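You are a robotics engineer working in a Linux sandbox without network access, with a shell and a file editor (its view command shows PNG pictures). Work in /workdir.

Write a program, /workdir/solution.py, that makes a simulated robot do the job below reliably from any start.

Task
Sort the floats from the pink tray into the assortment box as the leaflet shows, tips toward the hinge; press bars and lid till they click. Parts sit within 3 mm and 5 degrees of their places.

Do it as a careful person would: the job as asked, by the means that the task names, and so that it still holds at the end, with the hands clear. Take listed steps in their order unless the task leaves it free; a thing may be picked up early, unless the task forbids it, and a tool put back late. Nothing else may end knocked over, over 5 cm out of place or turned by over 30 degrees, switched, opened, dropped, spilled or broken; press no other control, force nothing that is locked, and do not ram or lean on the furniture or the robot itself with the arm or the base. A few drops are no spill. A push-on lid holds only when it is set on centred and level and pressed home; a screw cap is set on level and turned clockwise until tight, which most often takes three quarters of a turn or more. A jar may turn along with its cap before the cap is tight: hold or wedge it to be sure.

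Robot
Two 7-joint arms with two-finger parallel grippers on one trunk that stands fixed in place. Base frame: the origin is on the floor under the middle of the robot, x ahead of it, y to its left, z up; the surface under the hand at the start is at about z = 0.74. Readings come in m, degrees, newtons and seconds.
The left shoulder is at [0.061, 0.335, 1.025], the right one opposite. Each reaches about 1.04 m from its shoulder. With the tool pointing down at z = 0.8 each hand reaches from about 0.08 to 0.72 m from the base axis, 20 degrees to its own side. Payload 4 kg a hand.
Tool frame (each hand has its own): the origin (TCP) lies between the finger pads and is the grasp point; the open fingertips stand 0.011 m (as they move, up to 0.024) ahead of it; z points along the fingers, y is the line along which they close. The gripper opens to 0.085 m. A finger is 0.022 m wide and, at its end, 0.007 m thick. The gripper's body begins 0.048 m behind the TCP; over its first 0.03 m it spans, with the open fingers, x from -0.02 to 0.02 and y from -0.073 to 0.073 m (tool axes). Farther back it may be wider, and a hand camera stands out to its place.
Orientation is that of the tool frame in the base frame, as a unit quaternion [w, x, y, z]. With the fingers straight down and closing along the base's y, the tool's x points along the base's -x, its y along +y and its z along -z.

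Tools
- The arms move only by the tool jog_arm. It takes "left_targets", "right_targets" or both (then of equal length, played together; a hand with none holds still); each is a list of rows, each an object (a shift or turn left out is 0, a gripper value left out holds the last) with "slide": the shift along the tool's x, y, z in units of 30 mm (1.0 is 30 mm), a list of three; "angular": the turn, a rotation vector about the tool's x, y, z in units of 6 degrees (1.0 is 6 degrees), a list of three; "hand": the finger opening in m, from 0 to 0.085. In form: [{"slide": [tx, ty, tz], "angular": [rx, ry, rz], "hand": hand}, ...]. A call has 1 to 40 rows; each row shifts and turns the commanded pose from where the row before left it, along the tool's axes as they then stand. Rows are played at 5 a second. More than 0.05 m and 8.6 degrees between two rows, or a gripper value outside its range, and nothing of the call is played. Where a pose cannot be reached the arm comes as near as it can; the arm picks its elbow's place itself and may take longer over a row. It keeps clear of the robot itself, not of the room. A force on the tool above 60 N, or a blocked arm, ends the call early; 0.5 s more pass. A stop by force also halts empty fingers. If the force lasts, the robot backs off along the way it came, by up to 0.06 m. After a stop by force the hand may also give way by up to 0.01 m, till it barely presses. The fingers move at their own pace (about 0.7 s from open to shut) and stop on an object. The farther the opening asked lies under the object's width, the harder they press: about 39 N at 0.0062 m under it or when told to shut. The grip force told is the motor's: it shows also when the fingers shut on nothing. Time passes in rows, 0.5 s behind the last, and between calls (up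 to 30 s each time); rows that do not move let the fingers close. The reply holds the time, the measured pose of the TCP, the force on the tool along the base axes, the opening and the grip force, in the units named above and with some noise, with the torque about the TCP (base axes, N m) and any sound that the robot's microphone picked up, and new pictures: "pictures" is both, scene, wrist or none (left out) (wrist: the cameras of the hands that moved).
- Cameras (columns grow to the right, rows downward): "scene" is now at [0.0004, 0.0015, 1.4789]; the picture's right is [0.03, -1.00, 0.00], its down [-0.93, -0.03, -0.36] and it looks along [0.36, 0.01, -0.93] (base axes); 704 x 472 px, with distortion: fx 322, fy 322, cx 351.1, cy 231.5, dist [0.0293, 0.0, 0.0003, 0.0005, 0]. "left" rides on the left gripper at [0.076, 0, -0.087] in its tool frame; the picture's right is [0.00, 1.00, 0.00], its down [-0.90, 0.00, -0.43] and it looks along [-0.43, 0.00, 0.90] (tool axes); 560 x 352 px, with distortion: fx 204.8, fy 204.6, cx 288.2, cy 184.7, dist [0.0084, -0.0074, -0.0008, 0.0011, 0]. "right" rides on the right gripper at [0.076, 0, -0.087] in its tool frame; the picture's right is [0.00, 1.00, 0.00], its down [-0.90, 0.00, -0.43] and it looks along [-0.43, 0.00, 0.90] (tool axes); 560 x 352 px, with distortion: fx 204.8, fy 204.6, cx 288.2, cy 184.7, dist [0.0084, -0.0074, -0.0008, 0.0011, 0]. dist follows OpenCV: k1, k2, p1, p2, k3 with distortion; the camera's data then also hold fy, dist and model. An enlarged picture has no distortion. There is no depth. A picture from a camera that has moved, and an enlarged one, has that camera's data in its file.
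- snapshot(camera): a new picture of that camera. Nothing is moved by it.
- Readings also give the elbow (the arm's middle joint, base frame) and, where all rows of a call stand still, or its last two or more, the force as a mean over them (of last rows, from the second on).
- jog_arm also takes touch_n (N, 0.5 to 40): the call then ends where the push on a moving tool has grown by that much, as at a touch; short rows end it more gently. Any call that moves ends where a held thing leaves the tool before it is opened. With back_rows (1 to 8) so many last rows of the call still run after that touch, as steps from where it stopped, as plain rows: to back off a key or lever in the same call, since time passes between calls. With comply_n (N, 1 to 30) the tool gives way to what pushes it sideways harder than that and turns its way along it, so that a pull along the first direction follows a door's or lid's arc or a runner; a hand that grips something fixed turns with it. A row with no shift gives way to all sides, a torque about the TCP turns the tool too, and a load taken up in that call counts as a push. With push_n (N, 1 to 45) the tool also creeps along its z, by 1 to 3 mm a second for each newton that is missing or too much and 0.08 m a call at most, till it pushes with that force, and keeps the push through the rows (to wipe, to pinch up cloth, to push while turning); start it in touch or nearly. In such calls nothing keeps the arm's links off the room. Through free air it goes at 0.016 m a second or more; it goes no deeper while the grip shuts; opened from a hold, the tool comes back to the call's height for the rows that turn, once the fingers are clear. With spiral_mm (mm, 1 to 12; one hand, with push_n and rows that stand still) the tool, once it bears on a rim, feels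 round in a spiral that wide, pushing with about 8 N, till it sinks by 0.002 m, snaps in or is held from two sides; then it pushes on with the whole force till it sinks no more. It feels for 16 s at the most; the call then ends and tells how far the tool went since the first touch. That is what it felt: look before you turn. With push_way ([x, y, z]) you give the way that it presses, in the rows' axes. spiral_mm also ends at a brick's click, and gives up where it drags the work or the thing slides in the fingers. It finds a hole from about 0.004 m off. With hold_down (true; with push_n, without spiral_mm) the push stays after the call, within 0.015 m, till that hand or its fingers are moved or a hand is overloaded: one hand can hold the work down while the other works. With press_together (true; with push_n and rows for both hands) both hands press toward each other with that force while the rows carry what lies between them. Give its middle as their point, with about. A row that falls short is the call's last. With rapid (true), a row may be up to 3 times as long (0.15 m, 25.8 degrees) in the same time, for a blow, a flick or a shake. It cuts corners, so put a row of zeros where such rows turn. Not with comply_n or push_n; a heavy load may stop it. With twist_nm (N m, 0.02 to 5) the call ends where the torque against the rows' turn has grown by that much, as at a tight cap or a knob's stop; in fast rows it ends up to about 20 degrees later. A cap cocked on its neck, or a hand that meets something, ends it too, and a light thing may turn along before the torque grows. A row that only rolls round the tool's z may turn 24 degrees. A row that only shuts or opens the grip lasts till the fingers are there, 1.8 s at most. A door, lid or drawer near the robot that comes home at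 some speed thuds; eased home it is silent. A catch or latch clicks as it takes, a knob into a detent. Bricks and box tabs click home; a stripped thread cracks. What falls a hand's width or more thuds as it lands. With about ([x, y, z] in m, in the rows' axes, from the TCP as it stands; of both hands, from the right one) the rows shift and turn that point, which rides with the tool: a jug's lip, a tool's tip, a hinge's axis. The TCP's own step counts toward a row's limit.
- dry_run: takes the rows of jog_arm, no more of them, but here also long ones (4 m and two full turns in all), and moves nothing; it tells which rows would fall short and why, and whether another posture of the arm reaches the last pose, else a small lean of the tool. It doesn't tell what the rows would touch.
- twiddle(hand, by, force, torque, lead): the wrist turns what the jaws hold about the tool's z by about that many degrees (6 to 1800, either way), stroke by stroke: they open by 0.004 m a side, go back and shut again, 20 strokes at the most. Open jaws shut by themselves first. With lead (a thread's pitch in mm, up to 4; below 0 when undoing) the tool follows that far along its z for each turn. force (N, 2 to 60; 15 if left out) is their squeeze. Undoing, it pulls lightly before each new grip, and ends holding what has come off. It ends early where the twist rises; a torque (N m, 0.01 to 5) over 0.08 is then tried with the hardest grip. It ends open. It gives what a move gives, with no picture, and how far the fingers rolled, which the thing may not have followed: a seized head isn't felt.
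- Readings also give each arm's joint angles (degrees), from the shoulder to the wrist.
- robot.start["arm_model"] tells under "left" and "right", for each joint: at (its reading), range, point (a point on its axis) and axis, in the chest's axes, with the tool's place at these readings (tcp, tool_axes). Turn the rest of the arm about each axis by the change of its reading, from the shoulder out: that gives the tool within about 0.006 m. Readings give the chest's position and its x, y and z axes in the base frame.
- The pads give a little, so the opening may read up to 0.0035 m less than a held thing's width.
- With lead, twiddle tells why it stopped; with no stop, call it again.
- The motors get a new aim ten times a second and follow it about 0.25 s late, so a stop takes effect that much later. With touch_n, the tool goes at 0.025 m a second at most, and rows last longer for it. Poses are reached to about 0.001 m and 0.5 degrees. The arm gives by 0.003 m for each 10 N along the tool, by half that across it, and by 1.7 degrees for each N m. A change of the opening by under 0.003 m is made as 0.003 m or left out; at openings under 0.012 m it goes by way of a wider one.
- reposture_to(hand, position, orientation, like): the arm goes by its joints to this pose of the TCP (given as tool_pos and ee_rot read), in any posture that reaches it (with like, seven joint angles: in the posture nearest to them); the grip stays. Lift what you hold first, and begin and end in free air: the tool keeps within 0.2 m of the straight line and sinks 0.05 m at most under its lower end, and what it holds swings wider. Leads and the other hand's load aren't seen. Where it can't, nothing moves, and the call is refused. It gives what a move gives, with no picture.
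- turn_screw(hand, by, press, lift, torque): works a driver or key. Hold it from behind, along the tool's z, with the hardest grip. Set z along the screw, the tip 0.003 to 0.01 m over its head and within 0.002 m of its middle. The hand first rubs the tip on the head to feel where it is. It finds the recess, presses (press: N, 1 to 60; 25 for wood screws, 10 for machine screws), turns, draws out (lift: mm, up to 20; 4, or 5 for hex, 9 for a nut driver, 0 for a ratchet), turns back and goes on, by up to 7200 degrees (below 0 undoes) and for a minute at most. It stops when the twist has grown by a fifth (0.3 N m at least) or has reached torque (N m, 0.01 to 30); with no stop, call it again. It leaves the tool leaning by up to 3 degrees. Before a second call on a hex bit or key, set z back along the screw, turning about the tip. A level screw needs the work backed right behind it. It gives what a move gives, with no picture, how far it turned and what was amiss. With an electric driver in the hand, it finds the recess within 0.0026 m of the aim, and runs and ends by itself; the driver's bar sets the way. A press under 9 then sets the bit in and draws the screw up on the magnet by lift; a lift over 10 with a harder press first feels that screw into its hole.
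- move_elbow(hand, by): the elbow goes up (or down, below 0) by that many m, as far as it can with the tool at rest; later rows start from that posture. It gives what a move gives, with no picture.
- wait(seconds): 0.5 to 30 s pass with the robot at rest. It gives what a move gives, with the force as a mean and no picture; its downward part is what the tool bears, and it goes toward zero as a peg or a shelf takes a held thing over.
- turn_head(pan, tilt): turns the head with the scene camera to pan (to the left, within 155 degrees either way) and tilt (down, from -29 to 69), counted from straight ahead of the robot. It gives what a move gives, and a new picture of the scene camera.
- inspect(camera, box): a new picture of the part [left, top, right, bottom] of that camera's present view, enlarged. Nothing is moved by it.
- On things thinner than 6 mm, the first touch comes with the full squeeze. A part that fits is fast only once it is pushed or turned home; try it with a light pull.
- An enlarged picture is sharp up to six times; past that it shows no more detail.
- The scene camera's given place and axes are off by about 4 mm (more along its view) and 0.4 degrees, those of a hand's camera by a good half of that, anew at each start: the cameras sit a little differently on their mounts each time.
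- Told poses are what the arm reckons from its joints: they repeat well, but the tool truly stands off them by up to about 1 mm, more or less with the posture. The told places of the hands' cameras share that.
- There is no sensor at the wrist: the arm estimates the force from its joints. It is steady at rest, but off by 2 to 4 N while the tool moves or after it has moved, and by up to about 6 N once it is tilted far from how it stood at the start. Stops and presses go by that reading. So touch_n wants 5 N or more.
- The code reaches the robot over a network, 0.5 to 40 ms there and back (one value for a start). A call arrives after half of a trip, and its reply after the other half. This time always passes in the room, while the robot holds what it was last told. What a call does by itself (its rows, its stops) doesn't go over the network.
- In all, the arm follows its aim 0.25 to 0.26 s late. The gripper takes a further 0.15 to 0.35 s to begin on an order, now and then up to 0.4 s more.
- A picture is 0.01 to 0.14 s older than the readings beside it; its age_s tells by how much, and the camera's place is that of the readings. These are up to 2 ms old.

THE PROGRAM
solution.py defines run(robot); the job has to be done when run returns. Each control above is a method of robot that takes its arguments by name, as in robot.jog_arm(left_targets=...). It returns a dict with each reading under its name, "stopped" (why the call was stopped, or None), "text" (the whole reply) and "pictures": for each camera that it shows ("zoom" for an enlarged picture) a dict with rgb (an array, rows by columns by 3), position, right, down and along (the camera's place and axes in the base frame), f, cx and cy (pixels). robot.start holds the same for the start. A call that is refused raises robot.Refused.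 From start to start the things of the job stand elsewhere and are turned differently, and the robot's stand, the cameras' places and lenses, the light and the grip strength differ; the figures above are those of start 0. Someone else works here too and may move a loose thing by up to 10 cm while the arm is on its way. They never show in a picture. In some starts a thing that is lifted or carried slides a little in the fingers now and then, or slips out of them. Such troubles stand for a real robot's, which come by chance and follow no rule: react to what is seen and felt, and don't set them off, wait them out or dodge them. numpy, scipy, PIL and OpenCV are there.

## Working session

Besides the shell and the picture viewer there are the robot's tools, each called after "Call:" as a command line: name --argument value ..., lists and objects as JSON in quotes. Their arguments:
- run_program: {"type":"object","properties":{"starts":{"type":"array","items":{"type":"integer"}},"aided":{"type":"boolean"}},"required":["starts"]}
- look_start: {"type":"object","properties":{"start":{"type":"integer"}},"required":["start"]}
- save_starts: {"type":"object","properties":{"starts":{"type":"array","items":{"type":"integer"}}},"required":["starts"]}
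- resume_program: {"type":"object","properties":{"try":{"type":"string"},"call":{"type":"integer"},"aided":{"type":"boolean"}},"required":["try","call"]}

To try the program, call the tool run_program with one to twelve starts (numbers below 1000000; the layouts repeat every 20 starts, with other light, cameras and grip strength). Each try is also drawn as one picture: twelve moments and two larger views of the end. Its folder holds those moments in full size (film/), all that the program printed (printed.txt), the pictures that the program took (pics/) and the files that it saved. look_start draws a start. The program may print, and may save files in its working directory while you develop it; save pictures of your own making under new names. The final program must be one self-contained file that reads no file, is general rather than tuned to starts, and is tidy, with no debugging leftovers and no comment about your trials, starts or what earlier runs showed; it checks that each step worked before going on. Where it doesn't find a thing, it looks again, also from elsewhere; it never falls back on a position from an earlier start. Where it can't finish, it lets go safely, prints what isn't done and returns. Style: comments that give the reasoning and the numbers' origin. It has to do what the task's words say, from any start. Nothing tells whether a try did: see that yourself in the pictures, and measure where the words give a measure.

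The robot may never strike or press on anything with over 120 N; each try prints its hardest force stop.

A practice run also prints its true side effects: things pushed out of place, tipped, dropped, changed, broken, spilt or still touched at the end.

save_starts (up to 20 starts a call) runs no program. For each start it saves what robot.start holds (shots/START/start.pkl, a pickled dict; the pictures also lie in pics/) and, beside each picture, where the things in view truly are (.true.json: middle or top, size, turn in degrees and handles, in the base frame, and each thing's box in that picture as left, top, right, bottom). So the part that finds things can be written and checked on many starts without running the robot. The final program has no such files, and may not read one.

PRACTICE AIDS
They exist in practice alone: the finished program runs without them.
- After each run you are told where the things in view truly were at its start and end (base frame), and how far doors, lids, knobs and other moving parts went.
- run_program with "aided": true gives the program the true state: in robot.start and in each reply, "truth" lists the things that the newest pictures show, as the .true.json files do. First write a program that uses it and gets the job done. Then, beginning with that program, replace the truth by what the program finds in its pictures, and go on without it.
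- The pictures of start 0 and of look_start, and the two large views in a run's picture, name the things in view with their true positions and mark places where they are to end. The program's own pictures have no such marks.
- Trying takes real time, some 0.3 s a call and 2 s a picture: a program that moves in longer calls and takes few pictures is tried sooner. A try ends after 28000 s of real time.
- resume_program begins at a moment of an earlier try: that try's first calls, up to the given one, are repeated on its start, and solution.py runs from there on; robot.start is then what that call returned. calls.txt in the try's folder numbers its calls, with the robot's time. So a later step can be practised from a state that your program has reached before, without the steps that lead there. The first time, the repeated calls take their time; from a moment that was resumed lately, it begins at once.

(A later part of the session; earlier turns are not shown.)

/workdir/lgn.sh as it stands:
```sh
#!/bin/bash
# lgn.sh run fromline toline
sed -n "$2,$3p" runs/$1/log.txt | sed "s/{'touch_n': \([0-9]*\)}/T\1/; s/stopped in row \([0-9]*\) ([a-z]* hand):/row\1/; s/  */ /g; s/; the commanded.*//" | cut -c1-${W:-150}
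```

View /workdir/pics/a.png

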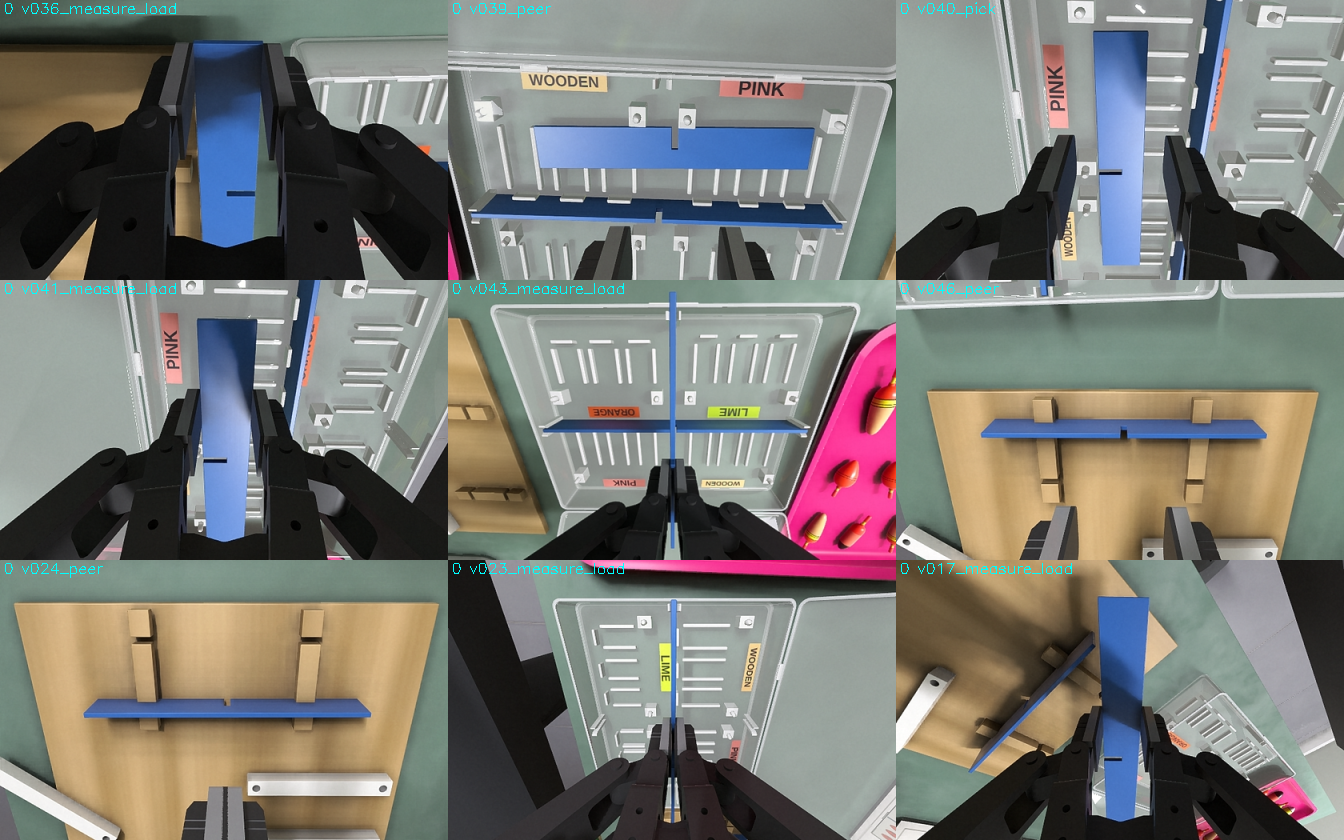

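```bash
cd /workdir && ./lgn.sh 028_start8 523 580 | grep -v jog; ./lgn.sh 028_start8 195 213 | grep -v jog;  ./lgn.sh 028_start8 255 392 | grep -v "jog\|elbow"; ./lgn.sh 028_start17 230 474 | grep -v "jog\|elbow"
```

```text
Trying again: forced drop.
== install 1 short divider #320 real 681
 - check_box 1 short divider #320 real 681
 view v060_view_box
 fit_box box (418.2 -29.9 742.8|-0.0 -0.0 -91.4) 4.00 err [ 0.2 0.1 -14.2] -0
 seen - orange float (408.7 -83.4 751.9|-5.1 -5.7 -83.5) 0.53 err [ -66.3 -266.4 -1.1] -68
 seen - lime float (409.4 37.7 750.2|-3.6 -2.9 -101.9) 0.50 err [ 11.4 -259.3 -0.8] 84
 seen - orange float (490.5 -85.8 751.3|-5.7 -5.7 -101.9) 0.50 err [ 15.5 -268.8 -1.7] -86
 seen - long divider (418.1 -30.3 757.0|0.1 0.1 -91.3) 0.89 err [ 0.1 -0.3 1. ] -0
 view v061_view_box
 fit_box box (418.4 -30.3 742.8|-0.0 -0.0 -91.5) 2.85 err [ 0.4 -0.3 -14.2] -1
 seen - lime float (409.5 34.6 750.2|-3.6 -2.9 -102.0) 0.53 err [ 11.5 -262.4 -0.8] 84
 seen - orange float (406.0 -90.2 751.8|5.8 -5.4 97.3) 0.51 err [ -69. -273.2 -1.2] -67
 seen - long divider (418.3 -30.1 756.4|-0.0 -0.0 -91.5) 0.89 err [ 0.3 -0.1 0.4] -0
 view v062_scene
 view v063_scene
 view v064_scene
 seen - long divider* (429.2 -31.9 736.4|-17.8 20.3 -89.0) 0.74 err [ 11.2 -1.9 -19.6] 0
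 seen + keeper bar* (331.0 -261.5 750.8|0.1 -1.0 94.3) 0.82 err [-3. 1.5 4.8] 0
 seen + keeper bar (539.5 -348.0 749.9|-0.7 1.8 179.8) 0.97 err [205.5 -85. 3.9] 86
 seen + keeper bar (538.8 -297.0 751.9|-0.7 1.6 179.8) 0.97 err [204.8 -34. 5.9] 86
 seen + keeper bar (537.3 -431.0 750.9|0.7 1.2 170.2) 1.00 err [ 203.3 -168. 4.9] 76
 view v065_peer
 seen - long divider (419.0 -31.0 757.9|0.1 0.1 -91.5) 0.91 err [ 1. -1. 1.9] -0
 view v066_peer
 view v067_peer
 seen - keeper bar* (459.8 80.1 747.6|4.5 2.2 177.0) 0.54 err [125.8 343.1 1.6] 83
 view v068_peer
 seen - keeper bar* (754.8 121.5 753.2|-5.1 2.2 87.6) 0.47 err [420.8 384.5 7.2] -6
 seen - keeper bar* (757.6 210.7 750.6|-1.0 -0.5 88.6) 0.53 err [423.6 473.7 4.6] -5
 seen - keeper bar* (461.3 81.9 751.1|3.3 -0.4 177.5) 0.48 err [127.3 344.9 5.1] 84
 view v069_peer
 seen - keeper bar* (317.2 325.5 754.3|-1.7 2.0 91.0) 0.45 err [-16.8 588.5 8.3] -3
 elbow [1.8, 8.8, 30.8, 99.2, -4.5, 73.3, 30.2] [0.391, 0.48, 1.0403] 577.6
 view v070_peer
 seen - keeper bar* (782.6 617.0 751.4|2.3 -1.0 90.2) 0.42 err [448.6 880. 5.4] -4
 view v071_peer
 seen + keeper bar* (336.2 -262.2 750.2|0.0 -0.8 93.9) 0.78 err [2.2 0.8 4.2] -0
 seen - keeper bar* (526.6 -346.6 753.0|8.3 2.1 177.4) 0.56 err [192.6 -83.6 7. ] 84
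 seen - keeper bar* (529.1 -296.8 751.3|-0.3 2.9 -1.1) 0.60 err [195.1 -33.8 5.3] 85
 seen - keeper bar (538.4 -348.3 749.4|0.3 2.7 179.7) 0.61 err [204.4 -85.3 3.4] 86
 seen - keeper bar* (538.9 -296.9 751.1|-1.0 -0.9 0.1) 0.64 err [204.9 -33.9 5.1] 86
 press False -0.2
== install 1 short divider #118 real 268
 view v024_peer
 seen + short divider (418.9 -60.9 761.4|0.2 0.2 -91.6) 0.85 err [-53.1 173.1 0.4] 88
 seen - keeper bar* (463.7 -88.7 749.6|-3.2 1.9 75.2) 0.44 err [129.7 174.3 3.6] -19
 seen - keeper bar* (377.7 -73.8 747.7|3.6 1.8 51.4) 0.47 err [ 43.7 189.2 1.7] -43
 grasp None
 - drag #120 real 273
 dragplan ('(418.9 -60.9 798.9|180.0 -2.5 -0.0)', array([12. , -0.3, 0. ]))
 seen + short divider (430.9 -61.2 761.4|0.2 0.2 -91.6) 0.85 err [-41.1 172.8 0.4] 88
Trying again: there was no room to take the short divider.
Trying again: forced drop.
== install 1 short divider #142 real 323
 - check_box 1 short divider #142 real 323
 view v029_view_box
 fit_box box (417.8 -30.2 742.8|-0.0 -0.0 -91.4) 2.50 err [ 0.8 -0.2 -14.2] -0
 seen - lime float (408.7 37.6 750.2|-3.6 -2.9 -101.9) 0.55 err [ 10.7 -259.4 -0.8] 84
 seen - lime float (409.2 10.8 750.4|1.8 -3.9 71.5) 0.47 err [ 11.2 -286.2 -0.6] 78
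 seen - long divider (417.6 -30.1 757.1|0.1 0.1 -91.5) 0.91 err [ 0.6 -0.1 1.1] -0
 view v030_view_box
 fit_box box (417.7 -30.9 742.8|-0.0 -0.0 -91.5) 2.43 err [ 0.7 -0.9 -14.2] -1
 seen - lime float (409.6 13.8 750.1|2.8 -3.3 75.5) 0.58 err [ 11.6 -283.2 -0.9] 82
 seen - lime float (408.8 34.1 750.2|-3.6 -2.9 -102.1) 0.52 err [ 10.8 -262.9 -0.8] 84
 seen - lime float (408.7 7.3 750.2|-2.3 -3.5 -65.9) 0.43 err [ 10.7 -289.7 -0.8] -60
 seen - long divider (417.7 -30.2 756.8|-0.1 -0.1 -91.5) 0.91 err [ 0.7 -0.2 0.8] -1
 view v031_scene
 view v032_scene
 view v033_scene
 seen - long divider* (430.6 -33.2 732.4|-16.1 21.0 -87.9) 0.76 err [ 13.6 -3.2 -23.6] 1
 seen - keeper bar* (763.2 218.2 749.8|-8.7 14.3 71.1) 0.49 err [429.2 481.2 3.8] -22
 seen + short divider* (424.2 -73.3 761.0|7.6 -1.1 -179.8) 1.00 err [ 6.2 -1.3 -11. ] 0
 seen + keeper bar* (332.0 -260.9 752.4|-11.7 -14.8 93.5) 0.75 err [-2. 2.1 6.4] 0
 seen + keeper bar (537.8 -295.2 753.0|1.3 -0.4 -180.0) 1.00 err [203.8 -32.2 7. ] 86
 seen + keeper bar (539.4 -346.8 749.9|-0.7 2.1 179.9) 0.99 err [205.4 -83.8 3.9] 86
 seen + keeper bar (538.6 -432.0 749.1|0.5 1.3 170.3) 1.00 err [ 204.6 -169. 3.1] 76
 view v034_peer
 seen - keeper bar* (532.5 40.3 757.8|3.7 -3.8 91.7) 0.43 err [198.5 303.3 11.8] -2
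 view v035_peer
 seen - long divider (418.2 -31.1 758.1|0.1 0.1 -91.5) 0.89 err [ 1.2 -1.1 2.1] -1
 view v036_peer
 seen - keeper bar* (756.6 182.7 753.4|-0.5 -1.0 88.8) 0.48 err [422.6 445.7 7.4] -5
 view v037_peer
 seen - keeper bar* (458.4 80.7 749.2|4.9 0.9 176.8) 0.59 err [124.4 343.7 3.2] 83
 view v038_peer
 seen - keeper bar* (757.5 211.0 751.7|-0.2 -0.2 88.6) 0.53 err [423.5 474. 5.7] -5
 view v039_peer
 view v040_peer
 view v041_peer
 seen + keeper bar* (334.9 -263.9 746.3|1.3 -0.6 93.9) 0.82 err [ 0.9 -0.9 0.3] -0
 seen - keeper bar* (403.0 -7.8 753.2|1.2 3.2 -0.2) 0.42 err [ 69. 255.2 7.2] 86
 seen - keeper bar* (526.2 -347.1 749.5|-2.6 -0.8 0.2) 0.51 err [192.2 -84.1 3.5] 86
 seen - keeper bar* (528.4 -295.5 751.6|-0.7 5.6 -1.7) 0.56 err [194.4 -32.5 5.6] 84
 seen - keeper bar* (538.8 -347.8 748.0|-2.4 -1.8 0.6) 0.63 err [204.8 -84.8 2. ] 87
 seen - keeper bar (538.9 -296.0 750.0|-0.3 -2.8 0.8) 0.64 err [204.9 -33. 4. ] 87
 view v042_peer
 seen + keeper bar (538.3 -344.4 753.6|0.1 -0.4 -0.0) 0.95 err [204.3 -81.4 7.6] 86
 seen + keeper bar (537.1 -294.8 752.1|0.5 0.2 179.8) 0.87 err [203.1 -31.8 6.1] 86
 seen - keeper bar* (750.8 -108.7 747.2|-4.7 1.2 88.0) 0.54 err [416.8 154.3 1.2] -6
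 view v043_peer
 seen + keeper bar* (336.4 -265.2 749.7|-1.5 0.8 94.5) 0.82 err [ 2.4 -2.2 3.7] 1
 seen - keeper bar* (524.2 -343.2 750.4|7.3 0.3 0.1) 0.57 err [190.2 -80.2 4.4] 86
 seen - keeper bar* (529.5 -293.9 752.1|0.8 -0.9 -0.2) 0.51 err [195.5 -30.9 6.1] 86
 seen - keeper bar* (545.6 -344.3 753.0|0.7 0.8 -179.9) 0.54 err [211.6 -81.3 7. ] 86
 seen - keeper bar* (546.2 -294.0 752.5|0.7 0.5 0.1) 0.56 err [212.2 -31. 6.5] 86
 seen - keeper bar* (520.3 -429.6 751.6|0.2 1.5 170.4) 0.51 err [ 186.3 -166.6 5.6] 76
 seen - keeper bar* (543.0 -433.4 749.9|-4.8 1.7 170.9) 0.63 err [ 209. -170.4 3.9] 77
 view v044_peer
 seen + keeper bar (537.7 -344.6 753.6|0.7 0.9 0.2) 0.99 err [203.7 -81.6 7.6] 86
 seen + keeper bar (537.6 -294.3 752.8|-0.1 0.9 0.3) 0.99 err [203.6 -31.3 6.8] 86
 seen + keeper bar (545.9 -432.9 754.7|-4.7 3.1 171.0) 0.88 err [ 211.9 -169.9 8.7] 77
Trying again: no loose short divider is to be seen.
== install 1 short divider #193 real 393
 - check_box 1 short divider #193 real 393
 view v045_view_box
 fit_box box (417.4 -30.4 742.8|-0.0 -0.0 -91.5) 2.50 err [ 0.4 -0.4 -14.2] -0
 seen - lime float (408.6 37.3 750.2|-3.6 -2.9 -102.0) 0.52 err [ 10.6 -259.7 -0.8] 84
 seen - long divider (417.3 -30.3 757.0|0.1 0.1 -91.5) 0.94 err [ 0.3 -0.3 1. ] -1
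 view v046_view_box
 fit_box box (417.7 -30.5 742.8|-0.0 -0.0 -91.5) 2.43 err [ 0.7 -0.5 -14.2] -1
 seen - lime float (409.1 8.5 750.5|2.8 -3.3 74.3) 0.54 err [ 11.1 -288.5 -0.5] 80
 seen - lime float (408.7 34.5 750.2|-3.6 -2.9 -102.2) 0.52 err [ 10.7 -262.5 -0.8] 84
 seen - long divider (417.6 -30.1 756.7|-0.1 -0.1 -91.5) 0.92 err [ 0.6 -0.1 0.7] -1
 view v047_scene
 view v048_scene
 view v049_scene
 seen - long divider (425.6 -33.3 743.7|-0.1 -0.2 -91.9) 0.76 err [ 8.6 -3.3 -12.3] -1
 seen - keeper bar* (308.1 275.0 751.4|-2.3 2.0 89.0) 0.47 err [-25.9 538. 5.4] -5
 seen + short divider* (424.0 -73.2 761.2|-7.6 0.9 179.8) 0.98 err [ 6. -1.2 -10.8] -0
 seen + keeper bar* (331.0 -261.6 750.7|0.3 -0.9 94.3) 0.82 err [-3. 1.4 4.7] 0
 seen + keeper bar (537.8 -295.3 753.0|-1.1 0.8 180.0) 1.00 err [203.8 -32.3 7. ] 86
 seen + keeper bar (537.3 -345.4 752.7|-0.2 0.4 179.9) 0.99 err [203.3 -82.4 6.7] 86
 seen + keeper bar (538.5 -431.9 749.4|0.5 0.7 170.2) 1.00 err [ 204.5 -168.9 3.4] 76
 view v050_peer
 seen - long divider (417.8 -30.8 758.4|0.1 0.1 -91.5) 0.91 err [ 0.8 -0.8 2.4] -1
 view v051_peer
 seen + short divider* (418.7 -71.6 771.6|-3.3 3.3 179.7) 1.00 err [ 0.7 0.4 -0.4] -0
 grasp ('(38.0 0.0 22.8|180.0 0.0 0.0)', 39, True, 0.0)
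Trying again: forced drop.
== install 1 short divider #125 real 302
 - check_box 1 short divider #125 real 302
 view v031_view_box
 fit_box box (452.7 44.3 742.8|0.0 0.0 -87.1) 3.19 err [ 0.7 -0.7 -14.2] -0
 seen - lime float (440.1 110.7 750.2|-3.1 -3.1 -78.4) 0.52 err [ 38.1 -232.3 -0.8] -76
 seen - orange float (530.0 -3.9 751.6|5.5 -5.4 89.0) 0.47 err [ 45. -236.9 -1.4] -78
 seen - pink float (445.8 -2.3 749.2|0.0 0.0 93.9) 0.43 err [ 44.8 -290.3 -0.8] 87
 seen - long divider (452.9 43.4 756.6|0.2 0.2 -87.1) 0.92 err [-0.1 -0.6 0.6] -0
 view v032_view_box
 fit_box box (452.6 43.9 742.8|0.0 0.0 -87.2) 2.25 err [ 0.6 -1.1 -14.2] -0
 seen - lime float (441.2 87.5 750.1|3.0 -3.1 80.6) 0.57 err [ 39.2 -255.5 -0.9] 83
 seen - lime float (438.9 107.7 750.2|-3.3 -3.1 -98.1) 0.51 err [ 36.9 -235.3 -0.8] 84
 seen - long divider (452.8 43.7 756.2|-0.1 -0.1 -87.2) 0.91 err [-0.2 -0.3 0.2] -0
 view v033_scene
 view v034_scene
 view v035_scene
 seen - long divider (461.9 43.1 742.7|-0.5 -0.6 -87.5) 0.64 err [ 8.9 -0.9 -13.3] -0
 seen + keeper bar (542.8 -245.4 750.3|-1.9 -0.2 0.1) 0.97 err [165.8 178.6 4.3] -83
 seen - keeper bar* (759.3 -93.9 751.0|6.7 -4.3 99.7) 0.50 err [382.3 330.1 5. ] 17
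 seen - keeper bar* (285.5 316.9 750.2|-4.0 -1.8 -0.5) 0.50 err [-91.5 740.9 4.2] -83
 seen + short divider (456.1 -37.9 761.2|-2.6 0.0 178.2) 0.62 err [ 0.1 -11.9 -10.8] 0
 seen + keeper bar (541.2 -294.3 752.8|0.1 -0.6 0.4) 0.97 err [164.2 129.7 6.8] -83
 seen + keeper bar (540.7 -244.3 752.8|0.0 -1.6 -179.9) 0.87 err [163.7 179.7 6.8] -83
 seen + keeper bar (450.6 -342.6 747.3|4.6 -5.5 94.2) 0.98 err [73.6 81.4 1.3] 11
 seen + keeper bar (378.1 -419.8 751.7|0.3 0.6 83.0) 0.80 err [1.1 4.2 5.7] 0
 view v036_peer
 seen + short divider (457.9 -14.9 759.1|0.0 -0.0 177.3) 0.62 err [ 1.9 11.1 -12.9] -1
 grasp ('(-16.0 0.0 25.5|180.0 0.0 0.0)', 15, True, 0.0)
 view v037_pick
 fit pick short divider (457.0 -14.9 759.1|-3.9 0.1 177.9) 0.61 d (0.9 0.1 -0.0|0.0 2.6 0.6) err [ 1. 11.1 -12.9] -0
 fit pick short divider (457.1 -15.0 759.1|-3.9 0.1 177.8) 0.62 d (-0.0 0.1 0.0|0.0 0.0 -0.0) err [ 1.1 11. -12.9] -0
Trying again: the fingers have not caught the short divider.
== install 1 short divider #147 real 348
 - check_box 1 short divider #147 real 348
 view v038_view_box
 fit_box box (453.0 44.8 742.8|0.0 0.0 -87.1) 3.19 err [ 1. -0.2 -14.2] -0
 seen - lime float (439.1 111.3 750.2|-3.3 -3.1 -97.5) 0.57 err [ 37.1 -231.7 -0.8] 84
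 seen - lime float (441.5 86.9 750.6|3.0 -3.1 79.0) 0.53 err [ 39.5 -256.1 -0.4] 81
 seen - orange float (530.2 -3.7 752.0|6.0 -4.9 89.6) 0.51 err [ 45.2 -236.7 -1. ] -77
 seen - orange float (444.7 -2.8 751.8|5.7 -5.7 101.7) 0.45 err [ -40.3 -235.8 -1.2] -65
 seen - long divider (453.3 43.8 756.3|0.1 0.1 -87.0) 0.91 err [ 0.3 -0.2 0.3] -0
 seen - keeper bar* (537.7 123.4 752.4|-3.2 1.3 91.8) 0.43 err [160.7 547.4 6.4] 9
 view v039_view_box
 fit_box box (452.8 43.9 742.8|0.0 0.0 -87.1) 2.36 err [ 0.8 -1.1 -14.2] -0
 seen - lime float (441.3 87.6 750.1|3.0 -3.1 80.5) 0.54 err [ 39.3 -255.4 -0.9] 83
 seen - lime float (438.2 107.6 750.2|-3.4 -3.0 -94.4) 0.49 err [ 36.2 -235.4 -0.8] 88
 seen - long divider (453.0 43.8 756.3|-0.1 -0.1 -87.1) 0.89 err [-0. -0.2 0.3] -0
 view v040_scene
 view v041_scene
 view v042_scene
 seen - long divider (454.8 44.1 754.6|0.1 0.2 -86.5) 0.61 err [ 1.8 0.1 -1.4] 0
 seen + keeper bar (542.5 -245.2 750.7|-1.6 -0.2 0.1) 0.97 err [165.5 178.8 4.7] -83
 seen - keeper bar* (285.5 316.8 750.5|-3.4 -1.4 -0.3) 0.50 err [-91.5 740.8 4.5] -83
 seen + short divider* (468.3 -27.2 753.6|-3.6 3.2 178.7) 1.00 err [ 12.3 -0.2 -17.4] -0
 seen + keeper bar (541.2 -294.3 752.9|0.1 -0.5 0.3) 0.97 err [164.2 129.7 6.9] -83
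 seen + keeper bar* (541.1 -244.5 752.9|1.6 3.1 179.9) 0.79 err [164.1 179.5 6.9] -83
 seen + keeper bar (450.7 -342.7 747.2|4.2 -5.9 94.1) 0.98 err [73.7 81.3 1.2] 11
 seen + keeper bar (377.9 -418.0 752.5|-3.4 3.3 80.7) 0.75 err [0.9 6. 6.5] -2
 view v043_peer
 view v044_peer
 view v045_peer
 seen - keeper bar* (430.0 114.8 754.3|1.8 -0.6 92.2) 0.52 err [ 53. 538.8 8.3] 9
 seen - keeper bar* (485.9 -72.8 751.1|-10.3 3.7 2.3) 0.62 err [108.9 351.2 5.1] -81
 seen - keeper bar* (746.4 189.9 753.5|0.5 -0.3 92.0) 0.46 err [369.4 613.9 7.5] 9
 view v046_peer
 view v047_peer
 seen - keeper bar* (428.9 112.7 753.4|3.2 -5.5 88.6) 0.48 err [ 51.9 536.7 7.4] 6
 seen - keeper bar* (745.8 225.9 754.6|-1.6 1.5 91.8) 0.55 err [368.8 649.9 8.6] 9
 seen - keeper bar* (748.9 137.1 751.7|-4.0 -1.6 91.8) 0.46 err [371.9 561.1 5.7] 9
 view v048_peer
 view v049_peer
 view v050_peer
 seen - keeper bar* (442.7 -330.7 752.4|2.8 1.9 94.3) 0.65 err [65.7 93.3 6.4] 11
 seen + keeper bar (443.3 -342.7 748.8|6.7 -2.9 94.0) 1.00 err [66.3 81.3 2.8] 11
 seen - keeper bar* (529.8 -296.1 750.9|-0.3 -0.5 0.3) 0.63 err [152.8 127.9 4.9] -83
 seen - keeper bar* (527.2 -245.5 752.2|-0.1 3.3 -0.5) 0.59 err [150.2 178.5 6.2] -83
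 seen - keeper bar* (537.1 -245.9 749.9|0.4 -0.1 -0.0) 0.65 err [160.1 178.1 3.9] -83
 seen - keeper bar* (536.6 -296.1 750.8|-0.9 -0.4 0.2) 0.65 err [159.6 127.9 4.8] -83
 view v051_peer
 seen + keeper bar (536.4 -295.6 753.0|0.1 0.8 -0.1) 0.86 err [159.4 128.4 7. ] -83
 seen + keeper bar (534.9 -246.2 751.0|0.1 -1.7 -179.9) 0.83 err [157.9 177.8 5. ] -83
 seen - keeper bar* (740.0 -231.3 755.1|1.8 -10.1 179.6) 0.59 err [363. 192.7 9.1] -83
 seen - keeper bar* (712.9 -231.5 754.7|7.1 -1.7 0.6) 0.56 err [335.9 192.5 8.7] -83
 seen - keeper bar* (753.6 -36.3 753.4|-5.5 -3.4 91.9) 0.54 err [376.6 387.7 7.4] 9
 seen - keeper bar* (432.7 -322.9 752.5|1.0 1.7 99.0) 0.42 err [ 55.7 101.1 6.5] 16
 seen + keeper bar* (442.2 -341.8 749.9|4.0 -2.8 95.9) 0.76 err [65.2 82.2 3.9] 13
 view v052_peer
 seen + keeper bar (443.2 -341.7 754.7|1.2 0.8 94.3) 0.92 err [66.2 82.3 8.7] 11
 seen + keeper bar (375.0 -424.2 747.3|10.6 7.9 82.3) 0.96 err [-2. -0.2 1.3] -0
 seen - keeper bar* (528.7 -292.2 748.5|14.9 1.1 0.3) 0.61 err [151.7 131.8 2.5] -83
 seen - keeper bar* (526.1 -243.9 751.3|3.8 8.0 3.2) 0.53 err [149.1 180.1 5.3] -79
 seen - keeper bar* (545.3 -292.1 748.2|-0.4 -22.1 178.6) 0.58 err [168.3 131.9 2.2] -83
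 seen - keeper bar* (544.5 -243.9 750.8|-1.4 -0.7 179.8) 0.56 err [167.5 180.1 4.8] -83
 view v053_peer
 seen + keeper bar (535.7 -295.0 752.7|0.2 1.2 0.5) 0.96 err [158.7 129. 6.7] -82
 seen + keeper bar (535.6 -244.9 752.7|0.8 1.3 0.7) 0.95 err [158.6 179.1 6.7] -82
 seen - keeper bar* (438.7 -326.7 748.8|-4.7 5.3 102.0) 0.60 err [61.7 97.3 2.8] 19
 seen + keeper bar* (445.3 -342.4 755.3|3.5 -3.5 95.6) 0.70 err [68.3 81.6 9.3] 13
Trying again: no loose short divider is to be seen.
== install 1 short divider #187 real 430
 - check_box 1 short divider #187 real 430
 view v054_view_box
 fit_box box (453.1 44.6 742.8|0.0 0.0 -87.1) 3.19 err [ 1.1 -0.4 -14.2] -0
 seen - lime float (440.6 110.8 750.3|-2.8 -3.3 -76.2) 0.55 err [ 38.6 -232.2 -0.7] -74
 seen - orange float (530.4 -3.8 752.0|6.0 -4.9 89.6) 0.51 err [ 45.4 -236.8 -1. ] -77
 seen - orange float (444.6 -3.1 751.8|5.7 -5.6 100.8) 0.45 err [ -40.4 -236.1 -1.2] -66
 seen - long divider (453.3 43.7 756.3|0.1 0.1 -87.1) 0.92 err [ 0.3 -0.3 0.3] -0
 view v055_view_box
 fit_box box (453.2 43.9 742.8|0.0 0.0 -87.1) 2.36 err [ 1.2 -1.1 -14.2] -0
 seen - lime float (441.7 87.5 750.1|3.0 -3.1 80.5) 0.58 err [ 39.7 -255.5 -0.9] 83
 seen - lime float (439.4 107.8 750.2|-3.3 -3.1 -97.8) 0.53 err [ 37.4 -235.2 -0.8] 84
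 seen - long divider (453.3 43.8 756.1|-0.0 -0.0 -87.1) 0.92 err [ 0.3 -0.2 0.1] -0
 view v056_scene
 view v057_scene
 view v058_scene
 seen - long divider (454.8 44.1 754.3|0.1 0.2 -86.5) 0.62 err [ 1.8 0.1 -1.7] 0
 seen + keeper bar (542.7 -245.3 750.5|-1.5 -0.1 0.1) 0.99 err [165.7 178.7 4.5] -83
 seen - keeper bar* (758.4 -93.1 752.0|4.5 -3.6 97.9) 0.49 err [381.4 330.9 6. ] 15
 seen - keeper bar* (285.3 316.5 750.7|-4.0 -1.7 -0.5) 0.49 err [-91.7 740.5 4.7] -83
 seen + short divider* (468.5 -27.2 753.3|-3.7 2.9 178.8) 1.00 err [ 12.5 -0.2 -17.7] -0
 seen + keeper bar (541.1 -294.2 753.0|-0.1 -0.5 0.4) 0.97 err [164.1 129.8 7. ] -83
 seen + keeper bar (545.4 -244.7 752.1|10.6 2.0 177.8) 0.76 err [168.4 179.3 6.1] -85
 seen + keeper bar (450.5 -342.5 747.5|4.5 -5.5 94.2) 0.96 err [73.5 81.5 1.5] 11
 seen + keeper bar* (378.2 -420.4 752.0|-0.4 -1.6 83.8) 0.80 err [1.2 3.6 6. ] 1
 view v059_peer
 view v060_peer
 seen + short divider (456.7 -15.0 759.3|0.0 -0.0 178.7) 0.59 err [ 0.7 12. -11.7] -0
 grasp ('(16.0 -0.0 25.5|0.0 180.0 0.0)', 15, True, np.float64(1.0))
 view v061_pick
 fit pick short divider (456.8 -15.2 759.0|0.3 0.0 178.6) 0.59 d (-0.2 0.2 -0.3|0.0 -0.2 -0.0) err [ 0.8 11.8 -12. ] -0
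 fit pick short divider (456.8 -15.4 759.0|0.3 0.0 178.8) 0.62 d (0.0 0.2 0.0|0.0 0.0 0.1) err [ 0.8 11.6 -12. ] -0
Trying again: the fingers have not caught the short divider.
== install 1 short divider #217 real 488
 - check_box 1 short divider #217 real 488
 view v062_view_box
 fit_box box (453.0 44.2 742.8|0.0 0.0 -87.0) 3.53 err [ 1. -0.8 -14.2] -0
 seen - lime float (440.2 110.6 750.2|-3.1 -3.1 -78.2) 0.55 err [ 38.2 -232.4 -0.8] -76
 seen - orange float (530.0 -5.2 751.6|-5.2 -5.6 -82.5) 0.48 err [ 45. -238.2 -1.4] -70
 seen - orange float (444.6 -3.9 751.7|5.7 -5.7 102.0) 0.47 err [ -40.4 -236.9 -1.3] -65
 seen - lime float (440.6 85.9 750.1|-2.1 -3.6 -58.7) 0.43 err [ 38.6 -257.1 -0.9] -57
 seen - long divider (453.3 43.2 756.3|0.2 0.2 -87.0) 0.92 err [ 0.3 -0.8 0.3] -0
 seen - keeper bar* (514.0 -78.4 754.2|-6.2 -0.8 171.1) 0.46 err [137. 345.6 8.2] 88
 view v063_view_box
 fit_box box (453.2 43.8 742.8|0.0 0.0 -87.2) 2.36 err [ 1.2 -1.2 -14.2] -0
 seen - lime float (441.6 87.3 750.1|3.0 -3.2 80.8) 0.55 err [ 39.6 -255.7 -0.9] 83
 seen - lime float (438.7 107.1 750.2|-3.4 -3.0 -94.4) 0.50 err [ 36.7 -235.9 -0.8] 88
 seen - long divider (453.5 43.4 756.1|-0.1 -0.1 -87.2) 0.94 err [ 0.5 -0.6 0.1] -0
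 view v064_scene
 view v065_scene
 view v066_scene
 seen - long divider (455.1 39.4 755.0|0.2 0.3 -86.4) 0.56 err [ 2.1 -4.6 -1. ] 1
 seen + keeper bar (542.4 -245.2 750.7|-1.3 -0.2 0.1) 0.95 err [165.4 178.8 4.7] -83
 seen - keeper bar* (285.2 316.5 751.1|-2.8 -0.9 -0.1) 0.48 err [-91.8 740.5 5.1] -83
 seen + short divider* (467.8 -29.1 760.2|-13.1 -0.1 178.4) 0.89 err [ 13.8 -0.1 -10.8] -0
 seen + keeper bar (541.2 -294.3 752.9|0.0 -0.5 0.4) 0.97 err [164.2 129.7 6.9] -83
 seen + keeper bar (545.4 -244.7 752.0|10.6 2.0 177.8) 0.75 err [168.4 179.3 6. ] -85
 seen + keeper bar (450.4 -342.5 747.6|4.5 -5.7 94.2) 0.93 err [73.4 81.5 1.6] 11
 seen + keeper bar (378.0 -418.1 752.3|-2.9 3.4 80.7) 0.75 err [1. 5.9 6.3] -2
 view v067_peer
 view v068_peer
 seen - keeper bar* (423.9 136.9 746.0|-5.4 7.0 97.9) 0.48 err [ 46.9 560.9 -0. ] 15
 seen - keeper bar* (427.6 116.4 750.3|0.3 1.0 93.3) 0.53 err [ 50.6 540.4 4.3] 10
 seen + keeper bar* (481.6 -74.1 747.9|-8.5 -2.2 3.4) 0.66 err [104.6 349.9 1.9] -79
 view v069_peer
 seen + short divider* (458.9 -27.8 765.9|10.6 0.9 -179.1) 0.71 err [ 4.9 1.2 -5.1] 2
 grasp ('(38.0 0.0 22.8|180.0 0.0 0.0)', 39, True, np.float64(0.0))
 view v070_pick
 fit pick short divider* (459.5 -27.5 766.1|9.4 0.8 -178.9) 0.44 d (-0.6 -0.3 0.1|0.0 -0.7 0.2) err [ 5.5 1.5 -4.9] 2
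 fit pick short divider* (458.9 -28.3 766.0|-9.4 -0.9 179.7) 0.49 d (0.6 0.8 0.0|-0.0 -0.0 -0.9) err [ 4.9 0.7 -5. ] 1
```

```bash
cd /workdir && cat src/20_view.py src/30_fit.py src/35_colour.py
```

```text
# ---------------------------------------------------------------- pictures

class View:
    """A picture with the pose and lens of its camera."""

    def __init__(self, picture, gains=1.0):
        u, _, v = np.linalg.svd(np.array([picture[k] for k in ("right", "down", "along")], float).T)
        self.pose = Pose(picture["position"], u @ v)
        self.rgb = np.float32(picture["rgb"])
        self.tone(gains)
        self.focal = np.array([picture["f"], picture.get("fy", picture["f"])])
        self.centre = np.array([picture["cx"], picture["cy"]]) - 0.5  # told from a pixel's corner
        self.size = np.array(self.rgb.shape[1::-1])

    def project(self, points, pose=None):
        """Pixels of base-frame points. Only enlarged pictures are measured: they have no distortion."""
        q = (pose or self.pose).inv()(points)
        return q[..., :2] / np.maximum(q[..., 2:], MM) * self.focal + self.centre

    def shows(self, points):
        pixels = self.project(points)
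        return ((pixels > 1) & (pixels < self.size - 2)).all(-1)

    def sample(self, points):
        """Colours where a grid of points appears; black outside the picture."""
        return self.at(self.project(points))

    def at(self, pixels):
        if not pixels.size:
            return np.zeros((*pixels.shape[:2], 3))
        return cv2.remap(self.rgb, np.clip(pixels, -9, 9999).astype(np.float32), None, cv2.INTER_LINEAR)

    def tone(self, gains):
        """Scales the colours, but not where they are burnt out: there they have no cast."""
        self.rgb *= gains ** (1 - (self.rgb / 255) ** 6)

    def balance(self, points, tint):
        """Takes out the colour cast, given the true tint of most of a grid of points; returns the gains."""
        gains = tint / np.median(unit(self.sample(points) + 1), (0, 1))
        gains = np.clip(gains / gains.mean(), 0.85, 1.15)
        self.tone(gains)
        return gains

    def window(self, points, pose):
        """The part of the picture that holds these points with the camera at pose."""
        pixels = self.project(points, pose)
        low = np.clip(pixels.min(0) - 3, 0, self.size - 40)
        high = np.clip(pixels.max(0) + 3, low + 40, self.size)
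        return [int(v) for v in (*low, *high)]


def corners(half_x, half_y, heights=(0,)):
    return np.array([(i * half_x, j * half_y, z) for z in heights for i, j in ((-1, -1), (1, -1), (1, 1), (-1, 1))])


def wall(outline, heights):
    """Points 4 mm apart round a closed outline, repeated at each of the heights above it."""
    ring = [np.linspace(a, b, int(norm(b - a) / (4 * MM)) + 1, endpoint=False)
            for a, b in zip(outline, np.roll(outline, -1, 0))]
    return np.concatenate([np.concatenate(ring) + z * Z for z in heights])


# ---------------------------------------------------------------- fitting outlines

class Outline:
    """Points along a thing's edges, in its own frame, with the edge's direction and the way out."""

    def __init__(self, points, along, outward):
        self.points, self.along, self.outward = (np.array(a, float) for a in (points, along, outward))

    def __add__(self, other):
        return Outline(np.r_[self.points, other.points], np.r_[self.along, other.along],
                       np.r_[self.outward, other.outward])

    def __getitem__(self, chosen):
        return Outline(self.points[chosen], self.along[chosen], self.outward[chosen])

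    def placed(self, pose):
        return Outline(pose(self.points), self.along @ pose.R.T, self.outward @ pose.R.T)


def segment(a, b, outward, spacing=2 * MM):
    """A straight edge; its last 1.5 mm at each end are left out, as corners are blurred."""
    a, b = np.array(a, float), np.array(b, float)
    along, count = unit(b - a), int(np.clip(norm(b - a) / spacing, 6, 24))
    trim = min(1.5 * MM, 0.3 * norm(b - a))
    return Outline(np.linspace(a + trim * along, b - trim * along, count), [along] * count, [outward] * count)


def joined(outlines):
    return sum(outlines[1:], outlines[0])


def rectangle(centre, half_x, half_y, spacing=2 * MM):
    c = centre + corners(half_x, half_y)
    return joined([segment(c[i], c[(i + 1) % 4], out, spacing) for i, out in enumerate((-Y, X, Y, -X))])


def hole(centre, radius):
    inward = np.array([rot(a * Z)[:, 0] for a in range(0, 360, 20)])
    return Outline(centre - radius * inward, np.cross(Z, inward), inward)


def find_edges(view, pose, outline, measure, reach):
    """Searches across each outline point, reach metres either way, for the steepest fall of measure.

    Returns which points had one, their pixels and the picture directions searched.
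    """
    edge = outline.placed(pose)
    pixels = view.project(edge.points)
    along = unit(view.project(edge.points + 0.1 * MM * edge.along) - pixels + 1e-9)
    across = along[:, ::-1] * (1, -1)
    across *= np.sign(((view.project(edge.points + 0.1 * MM * edge.outward) - pixels) * across).sum(1))[:, None]
    span = reach * view.focal[0] / norm(edge.points - view.pose.p) + 2
    offsets = np.linspace(-1, 1, 49) * span[:, None]
    probes = pixels[:, None] + offsets[..., None] * across[:, None]
    profile = measure(view.at(probes))
    fall = -gaussian_filter1d(profile, 1.5, axis=1, order=1, mode="nearest")
    rows, peak = np.arange(len(fall)), fall[:, 1:-1].argmax(1) + 1
    before, top, after = (fall[rows, peak + k] for k in (-1, 0, 1))
    shift = offsets[rows, peak] + span / 24 * np.clip((before - after) / (2 * (before + after) - 4 * top - 1e-9), -1, 1)
    found = pixels + shift[:, None] * across
    sides = measure(view.at(found[:, None] + np.array([-2.5, 2.5])[:, None] * across[:, None]))
    inside = ((probes > 0) & (probes < view.size - 1)).all((1, 2))
    return inside & (sides[:, 0] - sides[:, 1] > 1) & (peak > 1) & (peak < 47), found, across


def nudged(pose, change):
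    """pose shifted (mm) and turned (degrees) in its own axes."""
    return pose @ Pose(change[:3] * MM, rot(change[3:]))


def fit_outline(views, guess, outlines, spread, reaches):
    """Moves guess until the thing's edges lie on those in the views; returns it and each outline's share that do.

    outlines(eye, reach) gives (outline, measure) pairs for a camera at eye in the thing's frame. spread
    tells how far guess may be off (mm and degrees, in its own axes). Hidden edges drop out as outliers.
    """
    spread, change = np.array(spread, float), np.zeros(6)
    for reach in reaches:
        pose, matches = nudged(guess, change * spread), []
        for view in views:
            pairs = outlines(pose.inv()(view.pose.p), reach)
            found = [find_edges(view, pose, outline, measure, reach * MM) for outline, measure in pairs]
            good, pixels, across = map(np.concatenate, zip(*found))
            # Matches count in full up to a fifth of the reach, and always up to 0.4 pixels.
            scale = max(0.4, 0.2 * reach * MM * view.focal[0] / norm(pose.p - view.pose.p))
            points = np.concatenate([outline.points for outline, _ in pairs])
            groups = np.concatenate([[k] * len(outline.points) for k, (outline, _) in enumerate(pairs)])
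            matches.append((view, points, pixels, across * good[:, None] / scale, good, groups))

        def misses(trial):
            moved = nudged(guess, trial * spread)
            return np.concatenate([((v.project(moved(p)) - q) * n).sum(1) for v, p, q, n, *_ in matches])

        for leniency in (3, 2, 1.5, 1, 1, 1, 1):
            miss = misses(change)
            slope = np.array([(misses(change + 1e-3 * e) - miss) / 1e-3 for e in np.eye(6)])
            weighted = slope / (1 + (miss / leniency) ** 2) ** 1.5
            change -= np.linalg.solve(weighted @ slope.T + np.eye(6), weighted @ miss + change)
    good, groups = (np.concatenate([match[k] for match in matches]) for k in (-2, -1))
    fitting = good & (np.abs(misses(change)) < 2)
    shares = np.array([fitting[groups == k].sum() / max(1, np.sum(groups == k)) for k in range(len(pairs))])
    return nudged(guess, change * spread), shares


# Measures for find_edges, scaled so that a fall of 1 stands clear of the pictures' grain.
def colourfulness(rgb):
    return np.ptp(rgb, axis=-1) / 14


def brightness(rgb):
    return rgb.min(-1) / 14


def darkness(rgb):
    return -rgb.max(-1) / 25


def blueness(rgb):
    return (rgb[..., 2] - rgb[..., :2].max(-1)) / (rgb.max(-1) + 25) / 0.12


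def bright_blueness(rgb):
    return (rgb[..., 2] - rgb[..., 0]).clip(0) / 25


def sameness(rgb):
    """For a thing that may be brighter or darker than its ground: likeness to the innermost sample."""
    return -norm(rgb - rgb[:, :1]) / 16


# ---------------------------------------------------------------- finding things by colour

def ramp(value, zero, one):
    return np.clip((value - zero) / (one - zero), 0, 1)


def colours(rgb):
    """How well each pixel fits each named colour, 0 to 1. The bands are wide, as light and cast vary."""
    hue, strength, value = cv2.split(cv2.cvtColor(rgb / 255, cv2.COLOR_RGB2HSV))
    lit = ramp(strength * value, 0.03, 0.08)

    def band(middle, half, least):
        return ramp(np.abs(wrap(hue - middle)), half + 4, half - 4) * ramp(strength, least - 0.08, least + 0.08) * lit

    return {"red": band(6, 19, 0.3), "yellow": band(66, 21, 0.3), "tan": band(34, 22, 0.17),
            "blue": band(224, 16, 0.42), "magenta": band(328, 18, 0.45),
            "white": ramp(strength, 0.28, 0.16) * ramp(value, 0.45, 0.65),
            "glare": ramp(strength, 0.38, 0.22) * ramp(value, 0.9, 0.97),
            "black": ramp(value, 0.48, 0.32) * ramp(strength * value, 0.24, 0.14)}


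class Plan:
    """A view laid flat on a level plane round centre, with cells of the given size."""

    def __init__(self, view, centre, half, cell):
        self.cell, self.origin = cell, centre - (*half, 0)
        i, j = np.mgrid[:int(2 * half[0] / cell), :int(2 * half[1] / cell)]
        self.points = self.origin + np.stack([i, j, 0 * i], -1) * cell
        self.rgb = view.sample(self.points)
        self.maps = colours(self.rgb)

    def disc(self, diameter):
        return cv2.getStructuringElement(cv2.MORPH_ELLIPSE, (int(diameter / self.cell) | 1,) * 2)

    def contours(self, mask, least):
        """The outlines of the mask's patches that are at least so many cells round."""
        found = cv2.findContours(mask, cv2.RETR_EXTERNAL, cv2.CHAIN_APPROX_NONE)[0]
        return [self.points[c[:, 0, 1], c[:, 0, 0]] for c in found if len(c) >= least]

    def rectangles(self, colour):
        """Pose (x along the longer side) and size of the rectangle round each large patch of a colour."""
        mask = cv2.morphologyEx(np.uint8(self.maps[colour] > 0.3), cv2.MORPH_OPEN, self.disc(6 * MM))
        for points in self.contours(cv2.morphologyEx(mask, cv2.MORPH_CLOSE, self.disc(0.03)), 0.7 / self.cell):
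            middle, size, angle = cv2.minAreaRect(np.float32(points[:, :2]))
            yield level((*middle, self.origin[2]), wrap(angle + 90 * (size[0] < size[1]), 180)), np.sort(size)[::-1]

    def match(self, pattern, yaws, least, apart, most=8):
        """Level poses where a pattern of (x, y, map, weight) scores best; its first point must be in view."""
        xy, weights = np.array([p[:2] for p in pattern]), np.array([p[3] for p in pattern], float)
        weights /= weights[weights > 0].sum()
        pad = int(2 * norm(xy).max() / self.cell) + 2
        maps = {name: np.pad(self.maps[name], pad) for name in {p[2] for p in pattern}}
        rows, columns = np.nonzero(maps[pattern[0][2]] > 0.4)
        scores = np.zeros((len(yaws), len(rows)), np.float32)
        for score, yaw in zip(scores, yaws):
            steps = np.rint((xy - xy[0]) @ rot(yaw * Z)[:2, :2].T / self.cell).astype(int)
            for (i, j), point, weight in zip(steps, pattern, weights):
                score += weight * maps[point[2]][rows + i, columns + j]
        best, found = scores.max(0), []
        while len(found) < most and best.max(initial=0) > least:
            k = best.argmax()
            anchor = level(self.points[rows[k] - pad, columns[k] - pad], yaws[scores[:, k].argmax()])
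            found.append(anchor @ Pose((*-xy[0], 0)))
            best[np.hypot(rows - rows[k], columns - columns[k]) * self.cell < apart] = 0
        return found
```

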